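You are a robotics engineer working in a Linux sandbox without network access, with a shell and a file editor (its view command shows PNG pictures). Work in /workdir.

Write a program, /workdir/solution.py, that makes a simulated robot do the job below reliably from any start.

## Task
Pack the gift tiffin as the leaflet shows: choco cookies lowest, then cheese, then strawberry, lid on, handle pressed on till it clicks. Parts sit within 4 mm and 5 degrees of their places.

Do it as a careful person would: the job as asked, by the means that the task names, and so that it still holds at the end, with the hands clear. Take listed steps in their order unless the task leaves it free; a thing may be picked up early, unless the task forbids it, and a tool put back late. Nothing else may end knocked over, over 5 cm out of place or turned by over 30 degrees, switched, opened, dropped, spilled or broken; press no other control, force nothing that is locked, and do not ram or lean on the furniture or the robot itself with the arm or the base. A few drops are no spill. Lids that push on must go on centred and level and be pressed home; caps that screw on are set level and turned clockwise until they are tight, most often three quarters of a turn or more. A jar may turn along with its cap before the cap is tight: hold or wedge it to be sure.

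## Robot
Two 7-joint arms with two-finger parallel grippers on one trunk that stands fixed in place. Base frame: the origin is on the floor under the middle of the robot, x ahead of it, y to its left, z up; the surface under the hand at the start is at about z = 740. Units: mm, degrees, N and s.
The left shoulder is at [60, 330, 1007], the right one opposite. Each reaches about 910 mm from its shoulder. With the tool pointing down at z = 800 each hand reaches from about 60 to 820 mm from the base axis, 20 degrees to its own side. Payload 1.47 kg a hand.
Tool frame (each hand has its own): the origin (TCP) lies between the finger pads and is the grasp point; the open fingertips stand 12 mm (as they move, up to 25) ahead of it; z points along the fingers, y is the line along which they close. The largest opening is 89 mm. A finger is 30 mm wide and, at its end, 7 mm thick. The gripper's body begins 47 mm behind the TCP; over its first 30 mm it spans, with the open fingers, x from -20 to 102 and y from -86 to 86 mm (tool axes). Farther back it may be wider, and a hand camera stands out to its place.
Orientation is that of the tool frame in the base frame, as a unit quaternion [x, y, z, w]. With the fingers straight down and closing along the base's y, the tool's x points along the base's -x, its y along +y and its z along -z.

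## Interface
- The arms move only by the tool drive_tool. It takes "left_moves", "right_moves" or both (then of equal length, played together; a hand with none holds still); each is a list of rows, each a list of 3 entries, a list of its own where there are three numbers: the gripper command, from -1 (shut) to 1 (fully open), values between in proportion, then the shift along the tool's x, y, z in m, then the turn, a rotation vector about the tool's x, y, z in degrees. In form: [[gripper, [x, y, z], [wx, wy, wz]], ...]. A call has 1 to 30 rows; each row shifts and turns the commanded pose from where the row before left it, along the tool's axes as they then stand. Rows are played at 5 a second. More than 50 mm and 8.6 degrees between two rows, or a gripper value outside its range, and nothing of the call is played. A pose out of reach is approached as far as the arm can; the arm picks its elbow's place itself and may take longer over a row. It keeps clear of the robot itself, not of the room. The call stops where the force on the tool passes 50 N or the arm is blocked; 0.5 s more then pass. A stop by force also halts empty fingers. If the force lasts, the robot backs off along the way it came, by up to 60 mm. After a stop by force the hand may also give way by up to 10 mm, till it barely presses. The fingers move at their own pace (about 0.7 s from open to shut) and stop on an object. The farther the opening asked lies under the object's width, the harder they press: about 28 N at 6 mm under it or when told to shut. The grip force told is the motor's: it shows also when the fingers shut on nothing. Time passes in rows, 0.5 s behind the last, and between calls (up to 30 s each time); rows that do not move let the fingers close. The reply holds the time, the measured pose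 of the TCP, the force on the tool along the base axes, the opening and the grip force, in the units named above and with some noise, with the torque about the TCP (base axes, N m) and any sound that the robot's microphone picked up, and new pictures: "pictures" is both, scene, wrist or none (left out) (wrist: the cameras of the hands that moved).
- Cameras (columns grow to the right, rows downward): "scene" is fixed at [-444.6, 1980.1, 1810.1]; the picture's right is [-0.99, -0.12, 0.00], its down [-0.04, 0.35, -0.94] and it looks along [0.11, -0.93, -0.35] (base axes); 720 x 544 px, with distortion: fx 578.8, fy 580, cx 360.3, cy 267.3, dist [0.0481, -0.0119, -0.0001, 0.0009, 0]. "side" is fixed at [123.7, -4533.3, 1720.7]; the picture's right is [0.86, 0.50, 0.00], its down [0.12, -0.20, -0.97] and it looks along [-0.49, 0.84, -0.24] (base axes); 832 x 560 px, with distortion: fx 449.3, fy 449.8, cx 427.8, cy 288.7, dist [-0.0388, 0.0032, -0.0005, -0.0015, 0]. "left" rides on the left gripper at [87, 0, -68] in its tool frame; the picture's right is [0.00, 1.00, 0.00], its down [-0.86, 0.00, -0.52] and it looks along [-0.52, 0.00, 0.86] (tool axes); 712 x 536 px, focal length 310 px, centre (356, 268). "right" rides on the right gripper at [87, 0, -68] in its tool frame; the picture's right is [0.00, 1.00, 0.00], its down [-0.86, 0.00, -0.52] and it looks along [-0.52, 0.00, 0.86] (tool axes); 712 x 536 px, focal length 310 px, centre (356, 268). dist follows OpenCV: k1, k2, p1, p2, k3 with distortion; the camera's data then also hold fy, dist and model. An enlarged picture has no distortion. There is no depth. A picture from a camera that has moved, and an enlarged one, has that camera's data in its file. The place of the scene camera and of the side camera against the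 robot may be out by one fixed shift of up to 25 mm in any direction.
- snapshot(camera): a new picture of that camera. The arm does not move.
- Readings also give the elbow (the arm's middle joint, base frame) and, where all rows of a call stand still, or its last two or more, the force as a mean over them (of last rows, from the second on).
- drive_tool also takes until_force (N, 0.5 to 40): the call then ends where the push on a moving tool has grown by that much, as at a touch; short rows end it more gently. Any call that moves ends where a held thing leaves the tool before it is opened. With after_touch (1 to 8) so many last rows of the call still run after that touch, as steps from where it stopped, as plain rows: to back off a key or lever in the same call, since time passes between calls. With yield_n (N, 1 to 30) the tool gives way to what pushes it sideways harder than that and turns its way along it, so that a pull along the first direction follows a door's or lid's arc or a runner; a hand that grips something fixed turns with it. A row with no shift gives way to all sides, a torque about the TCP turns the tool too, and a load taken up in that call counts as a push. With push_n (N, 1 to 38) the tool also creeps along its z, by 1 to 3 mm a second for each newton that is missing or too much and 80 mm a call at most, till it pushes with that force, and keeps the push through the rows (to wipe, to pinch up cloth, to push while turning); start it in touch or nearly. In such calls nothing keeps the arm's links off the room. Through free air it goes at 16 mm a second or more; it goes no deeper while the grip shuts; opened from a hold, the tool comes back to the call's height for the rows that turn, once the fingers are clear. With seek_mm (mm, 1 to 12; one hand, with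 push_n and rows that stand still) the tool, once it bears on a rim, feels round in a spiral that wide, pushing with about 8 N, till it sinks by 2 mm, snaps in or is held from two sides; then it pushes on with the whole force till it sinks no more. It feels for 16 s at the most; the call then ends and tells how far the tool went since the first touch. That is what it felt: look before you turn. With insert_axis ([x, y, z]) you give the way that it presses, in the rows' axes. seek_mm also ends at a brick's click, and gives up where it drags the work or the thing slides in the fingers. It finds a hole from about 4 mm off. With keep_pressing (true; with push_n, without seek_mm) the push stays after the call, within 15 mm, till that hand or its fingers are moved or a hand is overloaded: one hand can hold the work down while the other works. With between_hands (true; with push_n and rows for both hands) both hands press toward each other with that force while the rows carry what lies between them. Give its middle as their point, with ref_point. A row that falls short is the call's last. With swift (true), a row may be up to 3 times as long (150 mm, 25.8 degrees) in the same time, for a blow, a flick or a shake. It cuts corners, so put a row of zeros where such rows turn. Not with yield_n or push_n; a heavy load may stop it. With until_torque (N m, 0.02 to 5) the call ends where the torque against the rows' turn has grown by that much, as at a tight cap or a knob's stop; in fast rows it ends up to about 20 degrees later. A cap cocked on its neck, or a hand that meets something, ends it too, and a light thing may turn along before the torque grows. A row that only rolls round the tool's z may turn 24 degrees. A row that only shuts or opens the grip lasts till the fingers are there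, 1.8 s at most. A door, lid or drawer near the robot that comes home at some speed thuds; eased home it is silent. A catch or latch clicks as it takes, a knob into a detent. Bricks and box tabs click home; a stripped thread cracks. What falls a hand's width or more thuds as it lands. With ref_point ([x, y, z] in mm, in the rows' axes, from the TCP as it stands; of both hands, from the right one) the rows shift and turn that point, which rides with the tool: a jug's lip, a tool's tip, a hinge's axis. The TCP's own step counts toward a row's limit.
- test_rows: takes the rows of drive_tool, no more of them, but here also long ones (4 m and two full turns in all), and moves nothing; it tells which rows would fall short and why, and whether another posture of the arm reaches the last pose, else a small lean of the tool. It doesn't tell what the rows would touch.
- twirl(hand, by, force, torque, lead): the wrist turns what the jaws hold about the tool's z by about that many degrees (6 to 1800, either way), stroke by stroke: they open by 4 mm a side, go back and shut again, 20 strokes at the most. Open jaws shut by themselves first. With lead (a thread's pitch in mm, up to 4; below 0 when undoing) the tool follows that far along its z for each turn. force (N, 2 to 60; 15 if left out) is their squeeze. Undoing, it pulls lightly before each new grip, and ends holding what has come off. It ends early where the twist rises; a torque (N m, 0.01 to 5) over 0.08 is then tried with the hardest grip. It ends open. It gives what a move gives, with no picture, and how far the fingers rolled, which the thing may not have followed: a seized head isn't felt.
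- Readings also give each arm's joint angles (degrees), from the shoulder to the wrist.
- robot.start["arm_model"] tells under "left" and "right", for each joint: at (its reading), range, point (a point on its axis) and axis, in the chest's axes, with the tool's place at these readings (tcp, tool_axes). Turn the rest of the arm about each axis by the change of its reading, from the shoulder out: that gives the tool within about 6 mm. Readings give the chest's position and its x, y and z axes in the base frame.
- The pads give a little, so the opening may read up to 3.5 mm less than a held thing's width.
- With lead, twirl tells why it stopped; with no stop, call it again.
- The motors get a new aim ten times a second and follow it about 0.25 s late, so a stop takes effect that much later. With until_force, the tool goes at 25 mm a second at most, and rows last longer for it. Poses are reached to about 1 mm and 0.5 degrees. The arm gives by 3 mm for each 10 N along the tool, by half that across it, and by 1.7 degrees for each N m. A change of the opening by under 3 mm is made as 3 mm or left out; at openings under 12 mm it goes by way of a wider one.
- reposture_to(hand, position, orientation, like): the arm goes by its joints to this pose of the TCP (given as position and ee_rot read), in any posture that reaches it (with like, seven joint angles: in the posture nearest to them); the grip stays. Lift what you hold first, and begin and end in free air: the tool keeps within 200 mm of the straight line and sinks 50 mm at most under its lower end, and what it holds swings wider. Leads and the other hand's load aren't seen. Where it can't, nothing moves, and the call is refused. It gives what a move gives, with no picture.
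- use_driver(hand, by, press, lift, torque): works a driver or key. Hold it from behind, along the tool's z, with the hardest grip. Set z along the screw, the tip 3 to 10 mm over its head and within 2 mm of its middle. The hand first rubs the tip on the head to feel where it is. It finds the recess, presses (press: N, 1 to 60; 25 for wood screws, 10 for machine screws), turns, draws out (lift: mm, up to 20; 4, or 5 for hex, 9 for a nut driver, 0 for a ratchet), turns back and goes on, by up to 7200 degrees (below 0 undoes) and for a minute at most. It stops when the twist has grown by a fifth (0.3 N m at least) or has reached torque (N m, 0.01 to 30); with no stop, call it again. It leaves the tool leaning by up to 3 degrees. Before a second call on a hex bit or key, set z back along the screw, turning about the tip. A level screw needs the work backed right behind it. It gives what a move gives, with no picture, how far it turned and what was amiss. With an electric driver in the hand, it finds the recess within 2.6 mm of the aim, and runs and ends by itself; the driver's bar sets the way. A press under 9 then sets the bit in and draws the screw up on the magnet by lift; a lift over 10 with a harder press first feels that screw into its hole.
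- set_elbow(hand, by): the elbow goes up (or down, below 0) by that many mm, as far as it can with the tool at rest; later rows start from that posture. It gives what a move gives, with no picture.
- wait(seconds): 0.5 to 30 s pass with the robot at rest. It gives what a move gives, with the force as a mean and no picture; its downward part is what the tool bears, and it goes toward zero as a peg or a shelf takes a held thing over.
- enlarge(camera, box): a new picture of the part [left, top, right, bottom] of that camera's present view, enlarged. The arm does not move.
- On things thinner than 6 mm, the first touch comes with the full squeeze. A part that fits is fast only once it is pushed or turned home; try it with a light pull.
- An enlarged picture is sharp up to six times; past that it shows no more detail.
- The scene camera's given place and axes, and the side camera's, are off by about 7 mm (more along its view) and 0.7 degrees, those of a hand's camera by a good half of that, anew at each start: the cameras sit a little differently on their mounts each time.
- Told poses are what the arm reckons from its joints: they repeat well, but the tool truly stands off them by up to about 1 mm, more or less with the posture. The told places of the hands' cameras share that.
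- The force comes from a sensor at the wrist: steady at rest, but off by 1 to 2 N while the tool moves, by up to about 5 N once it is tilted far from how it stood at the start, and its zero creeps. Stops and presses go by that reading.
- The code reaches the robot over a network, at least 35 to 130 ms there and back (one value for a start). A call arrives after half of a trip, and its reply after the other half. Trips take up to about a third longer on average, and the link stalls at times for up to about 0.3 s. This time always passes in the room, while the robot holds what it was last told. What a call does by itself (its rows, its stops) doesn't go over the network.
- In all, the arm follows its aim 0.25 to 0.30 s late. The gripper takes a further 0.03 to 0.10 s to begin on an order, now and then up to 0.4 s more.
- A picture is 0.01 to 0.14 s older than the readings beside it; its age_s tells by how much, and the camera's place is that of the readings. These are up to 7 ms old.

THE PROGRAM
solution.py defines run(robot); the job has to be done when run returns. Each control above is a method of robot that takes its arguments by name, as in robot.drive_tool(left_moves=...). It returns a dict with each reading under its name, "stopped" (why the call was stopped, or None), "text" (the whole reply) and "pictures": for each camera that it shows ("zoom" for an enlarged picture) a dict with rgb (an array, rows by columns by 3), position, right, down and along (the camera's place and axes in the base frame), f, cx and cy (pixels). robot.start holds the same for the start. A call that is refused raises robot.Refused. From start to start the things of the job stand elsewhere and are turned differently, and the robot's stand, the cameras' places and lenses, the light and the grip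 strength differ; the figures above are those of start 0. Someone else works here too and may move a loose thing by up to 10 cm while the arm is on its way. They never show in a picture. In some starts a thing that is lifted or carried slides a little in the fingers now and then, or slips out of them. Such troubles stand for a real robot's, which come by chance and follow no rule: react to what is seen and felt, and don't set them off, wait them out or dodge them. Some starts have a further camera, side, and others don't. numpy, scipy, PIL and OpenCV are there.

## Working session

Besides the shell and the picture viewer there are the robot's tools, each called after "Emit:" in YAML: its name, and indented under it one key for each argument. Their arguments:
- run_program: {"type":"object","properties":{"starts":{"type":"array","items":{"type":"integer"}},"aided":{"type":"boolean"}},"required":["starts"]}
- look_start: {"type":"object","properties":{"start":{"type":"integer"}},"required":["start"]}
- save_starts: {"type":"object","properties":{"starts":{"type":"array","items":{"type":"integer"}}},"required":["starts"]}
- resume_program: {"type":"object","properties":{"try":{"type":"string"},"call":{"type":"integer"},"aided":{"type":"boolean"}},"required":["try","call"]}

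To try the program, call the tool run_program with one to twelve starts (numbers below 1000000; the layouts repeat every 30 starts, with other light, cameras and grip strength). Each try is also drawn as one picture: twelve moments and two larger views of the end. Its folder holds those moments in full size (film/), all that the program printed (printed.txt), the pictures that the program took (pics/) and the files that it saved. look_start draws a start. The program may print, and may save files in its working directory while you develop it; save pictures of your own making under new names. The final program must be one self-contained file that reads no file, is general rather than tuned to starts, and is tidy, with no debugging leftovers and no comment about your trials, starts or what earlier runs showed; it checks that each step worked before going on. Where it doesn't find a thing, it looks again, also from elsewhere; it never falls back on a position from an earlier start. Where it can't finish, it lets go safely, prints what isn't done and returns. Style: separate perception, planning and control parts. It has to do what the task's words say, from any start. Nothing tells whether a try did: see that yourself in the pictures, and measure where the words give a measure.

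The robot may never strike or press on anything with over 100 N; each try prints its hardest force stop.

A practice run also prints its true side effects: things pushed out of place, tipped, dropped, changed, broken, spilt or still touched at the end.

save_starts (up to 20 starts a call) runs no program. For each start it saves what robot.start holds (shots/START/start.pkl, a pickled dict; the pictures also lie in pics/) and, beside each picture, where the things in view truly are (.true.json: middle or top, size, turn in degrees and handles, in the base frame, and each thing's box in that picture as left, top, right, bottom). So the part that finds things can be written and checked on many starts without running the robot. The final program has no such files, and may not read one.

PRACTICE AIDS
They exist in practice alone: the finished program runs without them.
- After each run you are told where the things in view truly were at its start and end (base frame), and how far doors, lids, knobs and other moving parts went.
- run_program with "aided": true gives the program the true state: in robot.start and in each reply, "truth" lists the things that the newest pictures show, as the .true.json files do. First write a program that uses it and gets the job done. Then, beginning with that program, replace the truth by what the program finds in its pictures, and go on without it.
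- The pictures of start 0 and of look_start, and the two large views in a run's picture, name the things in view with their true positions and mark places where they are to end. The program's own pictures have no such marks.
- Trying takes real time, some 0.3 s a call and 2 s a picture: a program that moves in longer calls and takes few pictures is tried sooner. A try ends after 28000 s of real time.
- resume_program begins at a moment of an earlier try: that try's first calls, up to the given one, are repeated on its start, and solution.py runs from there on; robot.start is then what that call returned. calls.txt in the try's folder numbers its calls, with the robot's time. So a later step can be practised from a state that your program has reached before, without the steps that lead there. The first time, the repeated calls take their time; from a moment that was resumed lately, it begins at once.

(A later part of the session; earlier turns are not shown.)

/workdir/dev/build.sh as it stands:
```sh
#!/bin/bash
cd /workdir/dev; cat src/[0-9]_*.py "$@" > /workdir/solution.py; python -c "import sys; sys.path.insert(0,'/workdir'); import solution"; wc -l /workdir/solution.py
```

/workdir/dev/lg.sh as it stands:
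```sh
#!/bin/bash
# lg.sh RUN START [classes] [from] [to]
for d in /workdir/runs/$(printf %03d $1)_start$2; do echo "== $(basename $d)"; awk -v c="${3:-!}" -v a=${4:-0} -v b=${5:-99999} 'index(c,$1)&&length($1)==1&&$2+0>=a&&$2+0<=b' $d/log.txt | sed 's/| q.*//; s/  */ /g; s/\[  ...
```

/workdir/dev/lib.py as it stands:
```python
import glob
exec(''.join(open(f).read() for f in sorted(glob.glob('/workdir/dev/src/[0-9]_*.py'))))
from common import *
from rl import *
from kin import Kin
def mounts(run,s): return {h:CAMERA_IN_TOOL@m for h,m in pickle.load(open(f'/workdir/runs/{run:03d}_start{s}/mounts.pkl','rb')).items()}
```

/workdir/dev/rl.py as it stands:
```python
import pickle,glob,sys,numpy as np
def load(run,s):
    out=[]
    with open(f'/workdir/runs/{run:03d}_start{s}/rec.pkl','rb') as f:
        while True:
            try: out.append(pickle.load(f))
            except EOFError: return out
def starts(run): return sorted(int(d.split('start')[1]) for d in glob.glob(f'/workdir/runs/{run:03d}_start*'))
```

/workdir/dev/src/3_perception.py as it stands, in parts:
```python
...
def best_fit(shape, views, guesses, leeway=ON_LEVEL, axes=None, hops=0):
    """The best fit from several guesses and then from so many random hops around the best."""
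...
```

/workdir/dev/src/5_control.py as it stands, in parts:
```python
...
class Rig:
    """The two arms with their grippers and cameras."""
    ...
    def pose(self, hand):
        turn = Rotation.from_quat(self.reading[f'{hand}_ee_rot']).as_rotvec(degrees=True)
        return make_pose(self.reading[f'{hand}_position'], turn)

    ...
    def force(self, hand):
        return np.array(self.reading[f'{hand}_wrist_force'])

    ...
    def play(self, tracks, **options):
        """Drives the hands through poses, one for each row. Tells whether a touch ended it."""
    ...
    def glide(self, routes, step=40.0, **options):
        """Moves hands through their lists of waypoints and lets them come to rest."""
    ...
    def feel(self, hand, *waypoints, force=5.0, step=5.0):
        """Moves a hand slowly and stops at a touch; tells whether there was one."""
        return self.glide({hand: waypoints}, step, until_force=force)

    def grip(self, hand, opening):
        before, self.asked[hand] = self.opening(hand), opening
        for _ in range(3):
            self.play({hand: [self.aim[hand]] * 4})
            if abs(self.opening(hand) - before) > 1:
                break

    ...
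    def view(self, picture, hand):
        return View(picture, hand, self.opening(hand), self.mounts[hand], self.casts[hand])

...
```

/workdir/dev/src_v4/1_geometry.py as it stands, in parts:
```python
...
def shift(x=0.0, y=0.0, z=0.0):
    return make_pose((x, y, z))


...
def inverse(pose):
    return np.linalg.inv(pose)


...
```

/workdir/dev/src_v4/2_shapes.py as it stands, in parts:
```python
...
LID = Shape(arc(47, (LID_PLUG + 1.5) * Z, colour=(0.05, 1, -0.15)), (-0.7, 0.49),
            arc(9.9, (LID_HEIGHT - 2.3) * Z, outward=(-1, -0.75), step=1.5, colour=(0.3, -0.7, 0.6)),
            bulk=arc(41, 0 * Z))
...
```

View /workdir/dev/a.png

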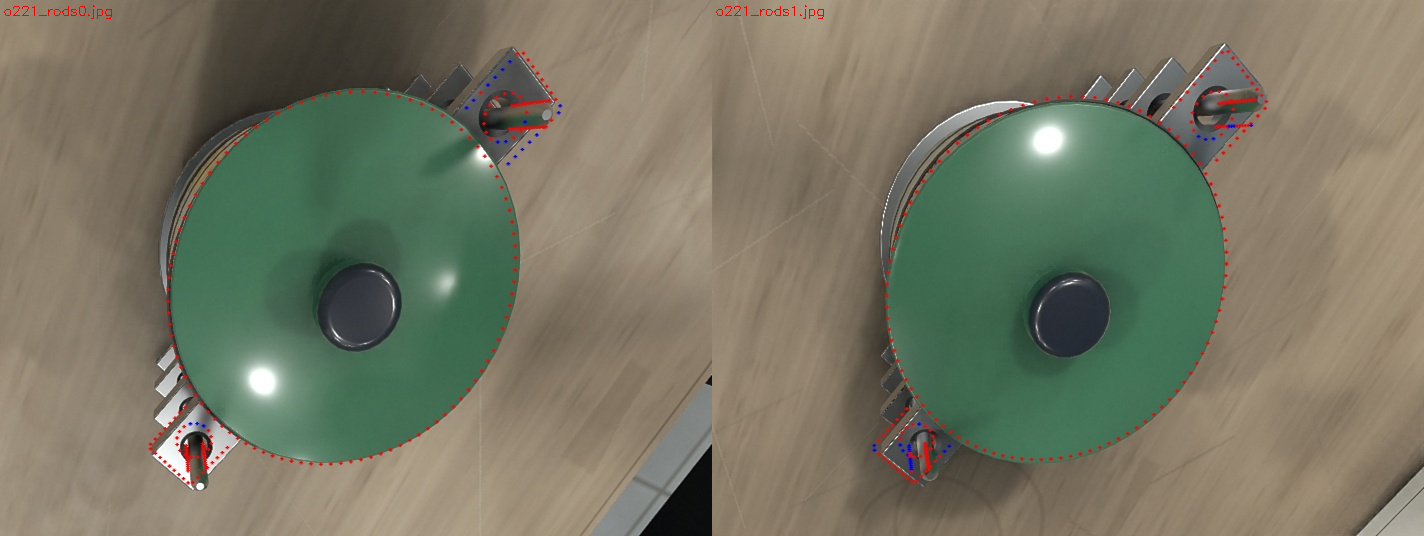

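```bash
cd /workdir/dev; python - <<'E' > x2.py
from lib import *
M=mounts(25,99)
print("M = np.array(%s)"%M['left'].tolist())
print('''
def run(robot):
    np.set_printoptions(precision=1, suppress=True)
    rig = Rig(robot); rig.asked['left'] = 0; rig.mounts['left'] = M
    def show(tag):
        r = robot.snapshot(camera='left'); v = rig.view(r['pictures']['left'], 'left')
        f = best_fit(LID, [v], [shift(*rig.pose('left')[:2, 3], rig.pose('left')[2, 3] - 41)], (3, 3, 3, 1, 1, 0), hops=10)
        T = {t['name'][:12] + str(int(t['centre'][2])): t['centre'][:2] for t in r.get('truth', []) if t['centre'][2] > 815 and t['centre'][0] < 500}
        print(tag, rig.pose('left')[:3, 3], rig.force('left'), rig.reading['left_moment'], 'lid', f.pose[:3, 3], 'in tool', (inverse(v.tool) @ f.pose)[:3, 3], '%.2f' % f.score, list(T.values()))
    show('touch'); hand = 'left'
    for i in range(15):
        sideways, missing = rig.force(hand)[:2], 39 - rig.force(hand)[2]
        rig.play({hand: [shift(*0.4 * sideways, -np.clip(0.35 * missing, 0.6, 2)) @ rig.aim[hand]] * 3}, until_force=20)
        if i in (3, 7, 9, 10, 14): show(i)
    rig.glide({hand: [rig.pose(hand)]}, 3); show('eased')
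    rig.grip(hand, 34); show('open')
    rig.feel(hand, rig.aim[hand] @ shift(z=-20), force=6); print(robot.snapshot(camera='left')['truth'][-1])
''')
E
./build.sh x2.py; ./lg.sh 25 93 '!>+' 28 90 | cut -c1-150 | grep -v "wait\|recover"
```

```text
1720 /workdir/solution.py
== 025_start93
+ 28 fit follow enamel tin 0.95 0.91 vis 0.87 hue 0.02 moved [0.4 0.6 0.] ERR [-0.4 1. 0.5] yaw -0.0 tilt 0.0/0
+ 32 held enamel tin 0.89 0.89 vis 0.64 hue 0.02 slid [0.4 -0. -0.4] [-0. -0.3 -0.5] ERR [-0.4 0.5 1.1] yaw -0.6 tilt 0.0/0
> 32 seat
+ 35 held enamel tin 0.92 0.90 vis 0.64 hue 0.02 slid [0. -0. 0.1] [-0. 0. -0.] ERR [-0.3 0.7 1.1] yaw -0.2 tilt 0.2/0
+ 35 fit line_up frame 0.74 0.85 vis 0.75 hue 0.04 moved [-0.3 -0.2 0.] ERR [-0.2 -0.3 0.5] yaw 0.4 tilt 0.0/0
+ 40 t96 drive l n24 [419.6 147.3 805.3] e [0.4 -1.5 10.9] 0.2 F [-0.3 0.4 0.8] w 5.3 26.9 TOUCH 
! 40 TROUBLE the tin stopped 19 mm above the seat
> 42 seat
+ 44 fit follow frame 0.90 0.89 vis 1.00 hue 0.00 moved [-0.6 -0.2 -0.] ERR [-0.5 -0.3 -0.5] yaw -0.2 tilt 0.0/0
+ 46 fit measure_rods 2 0.91 0.91 vis 1.00 hue 0.34 moved [0.1 -0. 0.] ERR [-0.3 -0.3 -0.5] yaw -0.3 tilt 0.0/0
! 49 held enamel tin 0.64 0.70 vis 0.54 hue 0.02 slid [3. 1.6 -2.1] [7. -25.2 -2.8] ERR [-1.1 1.2 29.] yaw 3.8 tilt 26.0/1
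+ 49 fit line_up frame 0.64 0.79 vis 0.76 hue 0.09 moved [-0.1 -0.4 0.] ERR [-0.5 -0.7 -0.5] yaw 0.0 tilt 0.0/0
! 49 TROUBLE the tin could not be seated as held
! 51 lay_down left
! 53 held enamel tin 0.50 0.67 vis 0.54 hue 0.03 slid [-0.1 -0. -0.1] [-0. -0.1 0.1] ERR [-12.2 -6.1 26.1] yaw -0.2 tilt 0.2/26
+ 54 t130 drive l n10 [340.4 204. 818.1] e [0.6 -0.1 32.6] 0.3 F [0.2 0.2 -1.] w 5.3 26.6 TOUCH 
! 54 TROUBLE the spot for the tin was not free
! 56 lay_down left
! 58 held enamel tin 0.49 0.68 vis 0.53 hue 0.03 slid [-0.3 -0. -0.3] [0. 0.7 0.3] ERR [-11.7 -7.2 24.9] yaw 0.1 tilt 0.9/26
! 60 held enamel tin 0.48 0.69 vis 0.54 hue 0.02 slid [-0.2 -0. 0.2] [0. 0. 0.2] ERR [-0.6 13.3 25.2] yaw -0.1 tilt 0.0/25
+ 61 t145 drive l n10 [278.2 239.8 817.6] e [-0.9 -0.4 31.9] 0.3 F [0.2 0. -0.8] w 5.3 26.9 TOUCH 
! 61 TROUBLE the spot for the tin was not free
! 63 lay_down left
! 65 held enamel tin 0.48 0.70 vis 0.53 hue 0.02 slid [-0.1 -0. 0.2] [0. 0.2 0.1] ERR [-0.4 12.9 24.3] yaw -1.1 tilt 0.5/25
+ 66 t156 drive l n10 [280.1 240.1 817.7] e [1. -0.1 31.8] 0.2 F [0.4 0.2 -1.1] w 5.3 26.8 TOUCH 
! 66 TROUBLE the spot for the tin was not free
! 68 lay_down left
! 70 held enamel tin 0.47 0.70 vis 0.53 hue 0.01 slid [-0.1 -0. 0.1] [0. -0.2 0.1] ERR [-0.1 12.6 24.8] yaw -0.9 tilt 0.3/25
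+ 71 t166 drive l n10 [279.2 239.7 817.] e [0.1 -0.5 31.] 0.2 F [0. -0.4 -0.3] w 5.3 27.1 TOUCH 
! 71 TROUBLE the spot for the tin was not free
! 73 lay_down left
! 75 held enamel tin 0.96 0.94 vis 0.77 hue 0.01 slid [-0.8 -0.3 25.8] [-9.2 21.1 0.2] ERR [-0.4 0.1 0.8] yaw 0.1 tilt 23.3/23
+ 77 held enamel tin 0.78 0.91 vis 0.78 hue 0.03 slid [-0.1 -0. 0.1] [-0. 0. 0.1] ERR [-0.5 0.2 1.1] yaw -0.1 tilt 0.5/0
+ 79 t185 drive l n13 [301.4 199.2 806.5] e [-0.5 -0.6 4.3] 0.2 F [-0.2 0.1 0.3] w 5.3 26.7 TOUCH 
! 82 hunt tin
! 86 locate tin True hunt [319.8 239.7 740.] moved 1 ERR [-0.2 -0.3 0.5] yaw -0.2 tilt 0.0/0
> 86 pick tin left
+ 88 fit follow enamel tin 0.88 0.86 vis 1.00 hue 0.02 moved [-0.4 0.1 -0.] ERR [-0.7 -0.2 0.5] yaw -0.2 tilt 0.0/0
+ 90 fit follow enamel tin 0.89 0.90 vis 0.87 hue 0.03 moved [-0.2 0.2 0.] ERR [-0.8 0. 0.5] yaw -0.4 tilt 0.0/0
```

Emit:
resume_program:
  try: "025_start99"
  call: 194
  aided: true

```text
start 99: the program ran to its end; ended at 460 s after 27 calls; force stops 0; side effects: none; picture: runs/026_start99/film.png
truly, at the start (base frame, mm): tiffin carrier frame middle [430.0, 129.0, 820.0], turned 73.0 degrees; enamel tin middle [363.0, 353.0, 762.0], turned -176.0 degrees; choco cookie stack middle [322.0, 257.0, 754.0], turned -90.0 degrees; enamel tin middle [525.0, 336.0, 762.0], turned 81.0 degrees; cheese cookie stack middle [579.0, 90.0, 754.0], turned 82.0 degrees; enamel tin middle [436.0, 565.0, 762.0], turned 62.0 degrees; strawberry cookie stack middle [284.0, 19.0, 754.0], turned 26.0 degrees; enamel lid middle [386.0, -279.0, 756.0], turned -51.0 degrees; carrying handle middle [554.0, -256.0, 756.0], turned -166.0 degrees; handle rest middle [582.0, -186.0, 752.0], turned -105.0 degrees; tiffin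 leaflet middle [766.0, 164.0, 873.0], turned -99.0 degrees
truly, at the end (base frame, mm): tiffin carrier frame middle [430.0, 128.0, 820.0], turned 73.0 degrees; enamel tin middle [431.0, 127.0, 809.0], turned 73.0 degrees; choco cookie stack middle [430.0, 128.0, 766.0], turned -91.0 degrees; enamel tin middle [431.0, 127.0, 767.0], turned -107.0 degrees; cheese cookie stack middle [431.0, 128.0, 808.0], turned 73.0 degrees; enamel tin middle [431.0, 127.0, 851.0], turned -107.0 degrees; strawberry cookie stack middle [432.0, 128.0, 850.0], turned -11.0 degrees; enamel lid middle [431.0, 126.0, 884.0], turned -17.0 degrees; carrying handle middle [554.0, -256.0, 756.0], turned -166.0 degrees; tiffin leaflet middle [766.0, 164.0, 873.0], turned -99.0 degrees; handle rest middle [582.0, -186.0, 752.0], turned -105.0 degrees
touch [429.8 127.4 911.3] [ 0.3 -0.1  0.2] [-0.01, 0.06, -0.01] lid [429.7 127.  867.9] in tool [-1.   0.1 43.4] 1.96 [[430.0, 128.0], [430.0, 127.0], [431.0, 128.0], [430.0, 127.0]]
3 [430.6 127.2 911.2] [-2.1  1.7 14.2] [0.02, 0.17, 0.02] lid [430.5 126.9 867.7] in tool [-1.4  0.1 43.4] 1.97 [[430.0, 128.0], [430.0, 127.0], [431.0, 128.0], [431.0, 127.0]]
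7 [430.6 127.2 910.7] [-1.3  1.4 25.1] [0.03, 0.08, 0.0] lid [430.7 126.8 867.6] in tool [-1.7  0.2 42.9] 1.96 [[430.0, 128.0], [431.0, 127.0], [432.0, 128.0], [431.0, 127.0]]
9 [430.8 127.2 908.3] [ 0.  -0.1 26.2] [0.03, 0.08, 0.0] lid [430.9 127.2 867.8] in tool [-1.8  0.2 40.3] 1.95 [[430.0, 128.0], [431.0, 127.0], [432.0, 128.0], [431.0, 127.0]]
10 [430.8 127.5 907.6] [-1.   0.7 28.4] [-0.02, 0.11, 0.0] lid [430.7 126.9 867.9] in tool [-1.8  0.2 39.7] 1.95 [[430.0, 128.0], [431.0, 127.0], [432.0, 128.0], [431.0, 127.0]]
14 [430.8 127.6 907.3] [-0.6 -0.1 38.4] [0.01, 0.29, -0.01] lid [430.9 127.1 867.5] in tool [-1.9  0.2 39.6] 1.95 [[430.0, 128.0], [431.0, 127.0], [432.0, 128.0], [431.0, 127.0]]
eased [430.6 127.9 908. ] [ 0.5 -0.2  1.9] [0.05, 0.09, 0.0] lid [431.  127.5 867.9] in tool [-1.9  0.1 39.6] 1.95 [[430.0, 128.0], [431.0, 127.0], [432.0, 128.0], [431.0, 127.0]]
open [430.5 127.9 906.8] [0.2 0.1 0. ] [-0.01, 0.03, 0.0] lid [430.3 126.4 867.9] in tool [-1.8  1.2 38.7] 1.95 [[430.0, 128.0], [431.0, 127.0], [432.0, 128.0], [431.0, 126.0]]
{'name': 'handle rest', 'centre': [582.0, -186.0, 752.0], 'size': [150.0, 60.0, 25.0], 'yaw': -105.0, 'tilt': 0, 'foot_top_z': [740.0, 765.0]}
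```

```bash
cd /workdir/dev; wc -l src/*.py; cat build.sh; cat src/1_geometry.py src/2_shapes.py
```

```text
   85 src/1_geometry.py
  183 src/2_shapes.py
  500 src/3_perception.py
  355 src/4_planning.py
  148 src/5_control.py
  430 src/6_job.py
 1701 total
#!/bin/bash
cd /workdir/dev; cat src/[0-9]_*.py "$@" > /workdir/solution.py; python -c "import sys; sys.path.insert(0,'/workdir'); import solution"; wc -l /workdir/solution.py
"""Packs the gift tiffin: three tins with their cookies on the frame, then the lid and the handle.

Units are mm, degrees and N. A pose is a 4 x 4 matrix, in the base frame unless said otherwise.
Sections: geometry, part shapes, perception, planning, control, the job.
"""
import itertools
from contextlib import suppress
from copy import copy
from dataclasses import dataclass, field, replace

import cv2
import numpy as np
from scipy import ndimage
from scipy.optimize import least_squares
from scipy.spatial.distance import cdist
from scipy.spatial.transform import Rotation


class Trouble(Exception):
    """A step did not work out."""


# ======================================================================================
# Geometry
# ======================================================================================

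X, Y, Z = np.eye(3)


def unit(vectors):
    return vectors / (np.linalg.norm(vectors, axis=-1, keepdims=True) + 1e-9)


def wrap(angle):
    return (angle + 180) % 360 - 180


def heading(vector):
    return np.degrees(np.arctan2(vector[1], vector[0]))


def rotation(turn):
    return Rotation.from_rotvec(turn, degrees=True).as_matrix()


def turn_of(pose):
    return Rotation.from_matrix(pose[:3, :3]).as_rotvec(degrees=True)


def turn_between(a, b):
    """The shortest turn that takes direction a to direction b."""
    axis = np.cross(a, b)
    return unit(axis) * np.degrees(np.arctan2(np.linalg.norm(axis), a @ b))


def make_pose(place=(0, 0, 0), turn=(0, 0, 0)):
    pose = np.eye(4)
    pose[:3, :3], pose[:3, 3] = rotation(turn), place
    return pose


def shift(x=0.0, y=0.0, z=0.0):
    return make_pose((x, y, z))


def spin(turn):
    return make_pose(turn=turn)


def inverse(pose):
    return np.linalg.inv(pose)


def transform(pose, points):
    return points @ pose[:3, :3].T + pose[:3, 3]


def distance(a, b):
    return np.linalg.norm(a[:3, 3] - b[:3, 3])


def tilt_of(pose):
    return np.degrees(np.arccos(np.clip(pose[2, 2], -1, 1)))


# ======================================================================================
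# Shapes of the parts and of the hand
# ======================================================================================
# An outline is an array with one row for each edge point. Its columns are:
PLACE = slice(0, 3)
TANGENT = slice(3, 6)
OUTWARD = slice(6, 9)     # of a square edge, to tell whether it is hidden; else zeros
BAR = slice(9, 10)        # the radius of the round bar whose side the edge is; else zero
COLOUR = slice(10, 13)    # the change across it: brightness, red over green, green over blue
ANY_COLOUR = (0, 0, 0)

TABLE, TABLE_HUE = 740.0, (0.21, 0.32)
FRAME_PLATE, ROD_TOP, ROD_OFFSET = 4.0, 161.0, 57.0
TIN_HEIGHT, TIN_PITCH, TIN_FLOOR, TIN_WALL, EAR_TOP = 45.0, 42.0, 7.5, 43.5, 40.0
COOKIE_HEIGHT, COOKIE_TOP, COOKIE_WIDTH = 24.5, 27.5, 53.5
LID_PLUG, LID_HEIGHT = 6.0, 33.0
HANDLE_LEG, GRIP_RADIUS, SOCKET_DEPTH = 58.0, 9.0, 14.0


def edge_rows(points, tangents, colour=ANY_COLOUR, bar=0.0, outward=(0, 0, 0)):
    rows = np.zeros((len(points), 13))
    rows[:, PLACE], rows[:, TANGENT], rows[:, BAR] = points, tangents, bar
    rows[:, OUTWARD], rows[:, COLOUR] = unit(np.array(outward)), unit(np.array(colour))
    if bar:
        rows = np.repeat(rows, 2, axis=0)
        rows[::2, TANGENT] *= -1
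    return rows


def arc(radius, centre, span=(0, 360), axes=(X, Y), outward=(0, 0), step=3, **style):
    """A circle or a part of one; outward is given along its radius and along its axis."""
    count = max(8, int(np.radians(span[1] - span[0]) * radius / step))
    angles = np.radians(span[0] + (np.arange(count)[:, None] + 0.5) / count * (span[1] - span[0]))
    radial, axis = np.cos(angles) * axes[0] + np.sin(angles) * axes[1], np.cross(*axes)
    return edge_rows(centre + radius * radial, np.cross(axis, radial),
                     outward=outward[0] * radial + outward[1] * axis, **style)


def lines(corners, step=3, **style):
    rows = []
    for a, b in itertools.pairwise(np.array(corners, float)):
        count = max(2, int(np.linalg.norm(b - a) / step))
        points = a + (np.arange(count)[:, None] + 0.5) / count * (b - a)
        rows.append(edge_rows(points, unit(b - a), **style))
    return np.vstack(rows)


def block(centre, size):
    corners = np.array(list(itertools.product((-0.5, 0.5), repeat=3)))
    return np.vstack([lines([centre + a * size, centre + b * size], outward=a + b)
                      for a, b in itertools.combinations(corners, 2) if np.abs(a - b).sum() == 1])


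def placed(pose, outline):
    turned = (outline[:, :9].reshape(-1, 3, 3) @ pose[:3, :3].T).reshape(-1, 9)
    turned[:, PLACE] += pose[:3, 3]
    return np.c_[turned, outline[:, 9:]]


def colourless(outline):
    """The outline as it shows before any background."""
    return np.c_[outline[:, :COLOUR.start], 0 * outline[:, COLOUR]]


def both_ends(*outlines):
    one = np.vstack(outlines)
    return np.vstack([one, placed(spin(180 * Z), one)])


def tab(end, half, z):
    return lines([(50.5, -half, z), (end, -half, z), (end, half, z), (50.5, half, z)], step=2)


@dataclass(eq=False)
class Shape:
    """A part is spotted by its main outline and its hue; the details tell how it is turned.

    core is a cylinder (axis, radius, from, to) that hides the edges behind it; bulk holds
    further points that only count for the room the part takes.
    """
    main: np.ndarray
    hue: tuple
    details: np.ndarray = field(default_factory=lambda: np.zeros((0, 13)))
    main_yaws: range = range(1)
    detail_yaws: range = range(1)
    core: tuple = (Z, 0, 0, 0)
    bulk: np.ndarray = field(default_factory=lambda: np.zeros((0, 13)))

    def __post_init__(self):
        self.outline = np.vstack([self.main, self.details])
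        self.points = np.vstack([self.outline, self.bulk])[:, PLACE]
        self.middle = self.main[:, PLACE].mean(axis=0)

    def hidden_from(self, eye):
        axis, radius, low, high = self.core
        points = self.outline[:, None, PLACE]
        samples = points + np.arange(0, 125, 5)[:, None] * unit(eye - points)
        along = samples @ axis
        near_axis = (samples ** 2).sum(axis=2) - along ** 2 < radius ** 2
        inside = near_axis & (low < along) & (along < high)
        return inside.any(axis=1) & ~inside[:, 0]


def cookie_shape(colour, hue):
    """The far half of the top cookie's edge and the near half of the paper cup's rim."""
    return Shape(arc(25, COOKIE_HEIGHT * Z, outward=(-1, -0.75), step=2, colour=colour), hue,
                 arc(26.1, 14 * Z, outward=(1, -0.7), step=2, colour=(0.9, -0.3, -0.2)),
                 bulk=arc(26, 0 * Z))


def tin_level(number):
    return FRAME_PLATE + number * TIN_PITCH


def rods(above, count=14):
    ends = [(ROD_OFFSET, 0, above + 3), (ROD_OFFSET, 0, ROD_TOP - 5)]
    return both_ends(lines(ends, (ROD_TOP - 8 - above) / count, bar=2.5))


def stack_shape(number, top, hue):
    """The frame with tins on it up to the one with this number, whose top is given."""
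    level = tin_level(number)
    return Shape(placed(shift(z=level), top), hue,
                 np.vstack([placed(shift(z=level), EARS), rods(level + EAR_TOP)]),
                 detail_yaws=range(0, 180, 9), core=(Z, 43, 0, level + TIN_HEIGHT - 4))


EARS = both_ends(tab(68, 9, EAR_TOP), arc(5.3, (ROD_OFFSET, 0, EAR_TOP), step=2))
TIN = Shape(arc(44.9, (TIN_HEIGHT - 2.4) * Z, colour=(0.94, 0.12, 0.32), bar=1.6), (0.1, 0.26),
            EARS, detail_yaws=range(0, 180, 9), core=(Z, 43, 0, TIN_HEIGHT - 4), bulk=arc(45, 0 * Z))
LID = Shape(arc(47, (LID_PLUG + 1.5) * Z, colour=(0.05, 1, -0.15)), (-0.7, 0.49),
            arc(9.9, (LID_HEIGHT - 2.3) * Z, outward=(-1, -0.75), step=1.5, colour=(0.3, -0.7, 0.6)),
            bulk=arc(41, 0 * Z))
FRAME = Shape(arc(49.8, FRAME_PLATE * Z, colour=(-0.15, 0.6, 0.75)), (0.0, 0.06),
              np.vstack([both_ends(tab(66.8, 9.9, FRAME_PLATE)), rods(12, 20)]),
              detail_yaws=range(0, 180, 6))
STACKS = [stack_shape(number, TIN.main, TIN.hue) for number in range(3)]
LIDDED_STACK = stack_shape(2, placed(shift(z=TIN_HEIGHT - LID_PLUG), LID.main), LID.hue)
COOKIES = {'choco': cookie_shape((0.9, -0.4, 0.05), (0.43, 0.3)),
           'cheese': cookie_shape((-0.25, -0.15, -0.96), (0.42, 1.45)),
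           'strawberry': cookie_shape((-0.45, -0.77, 0.44), (0.79, 0.03))}
HANDLE = Shape(lines([(-30, 0, 0), (30, 0, 0)], colour=(0.3, -0.6, -0.7), bar=GRIP_RADIUS),
               (0.66, 0.81),
               both_ends(arc(7, 34.3 * X, axes=(Y, Z), outward=(1, 1)),
                         arc(19, (38, 0, -19), (0, 90), (X, Z), bar=2.1),
                         lines([(ROD_OFFSET, 0, -19), (ROD_OFFSET, 0, -35)], bar=2.1),
                         block((ROD_OFFSET, 0, 10.5 - HANDLE_LEG), (12.4, 12.4, 20.6))),
               range(0, 180, 10), range(0, 360, 180), (X, GRIP_RADIUS, -33, 33))
LYING, STANDING = make_pose(GRIP_RADIUS * Z, 90 * X), shift(z=HANDLE_LEG)    # the handle on a table
REST = Shape(lines([(-75, -30, 12), (75, -30, 12), (75, 30, 12), (-75, 30, 12), (-75, -30, 12)],
                   colour=(-0.85, 0, -0.5)), (0.29, 0.57), main_yaws=range(0, 180, 5),
             bulk=both_ends(arc(3, (ROD_OFFSET, 0, 25)),
                            *(lines([(-75, y, 12), (75, y, 12)], 6) for y in range(3, 30, 6))))
RODS = both_ends(lines([(ROD_OFFSET, 0, 0), (ROD_OFFSET, 0, ROD_TOP + 2)], 4))[:, PLACE]

CAMERA_IN_TOOL = make_pose((86.82, 0, -67.6), -31.144 * Y) @ spin(90 * Z)
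FULL_OPENING = 89.0


def fingertip(opening):
    """How far the fingertips stand ahead of the TCP."""
    return np.interp(opening, (0, 20, 54, 70, 89), (24.5, 25, 21.5, 18, 11.5))


def finger_boxes(opening):
    """Both fingers as boxes (lowest corner, highest corner) in the tool frame."""
    gap, tip = opening / 2, fingertip(opening)
    one = np.array([[(-16, gap, tip - 40), (16, gap + 7, tip)],
                    [(-9, gap, tip - 50), (9, gap + 14, tip - 10)],
                    [(-16, gap, tip - 60), (16, gap + 16, tip - 40)],
                    [(-16, gap, tip - 68), (16, gap + 28, tip - 50)],
                    [(-20, gap, tip - 80), (20, max(gap + 42, 62), tip - 60)]])
    return np.vstack([one, np.sort(one * (1, -1, 1), axis=1)])


PAD_EDGES = Shape(np.vstack([lines(line, 1) for y in (-44.35, 44.35) for line in (
    [(-10, y, 10.7), (10, y, 10.7)], [(-14.1, y, 6), (-14.1, y, -22)])]), (0, 0))
PALM_BOX = np.array([(-20, -60, -50), (24, 60, -47)])
BODY_BOXES = np.array([[(-28, -52, -100), (28, 52, -47)], [(-40, -52, -400), (40, 52, -100)],
                       [(-58, -16, -125), (0, 16, -85)], [(0, -6, -135), (90, 6, -90)],
                       [(74, -14, -102), (114, 14, -66)]])
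```

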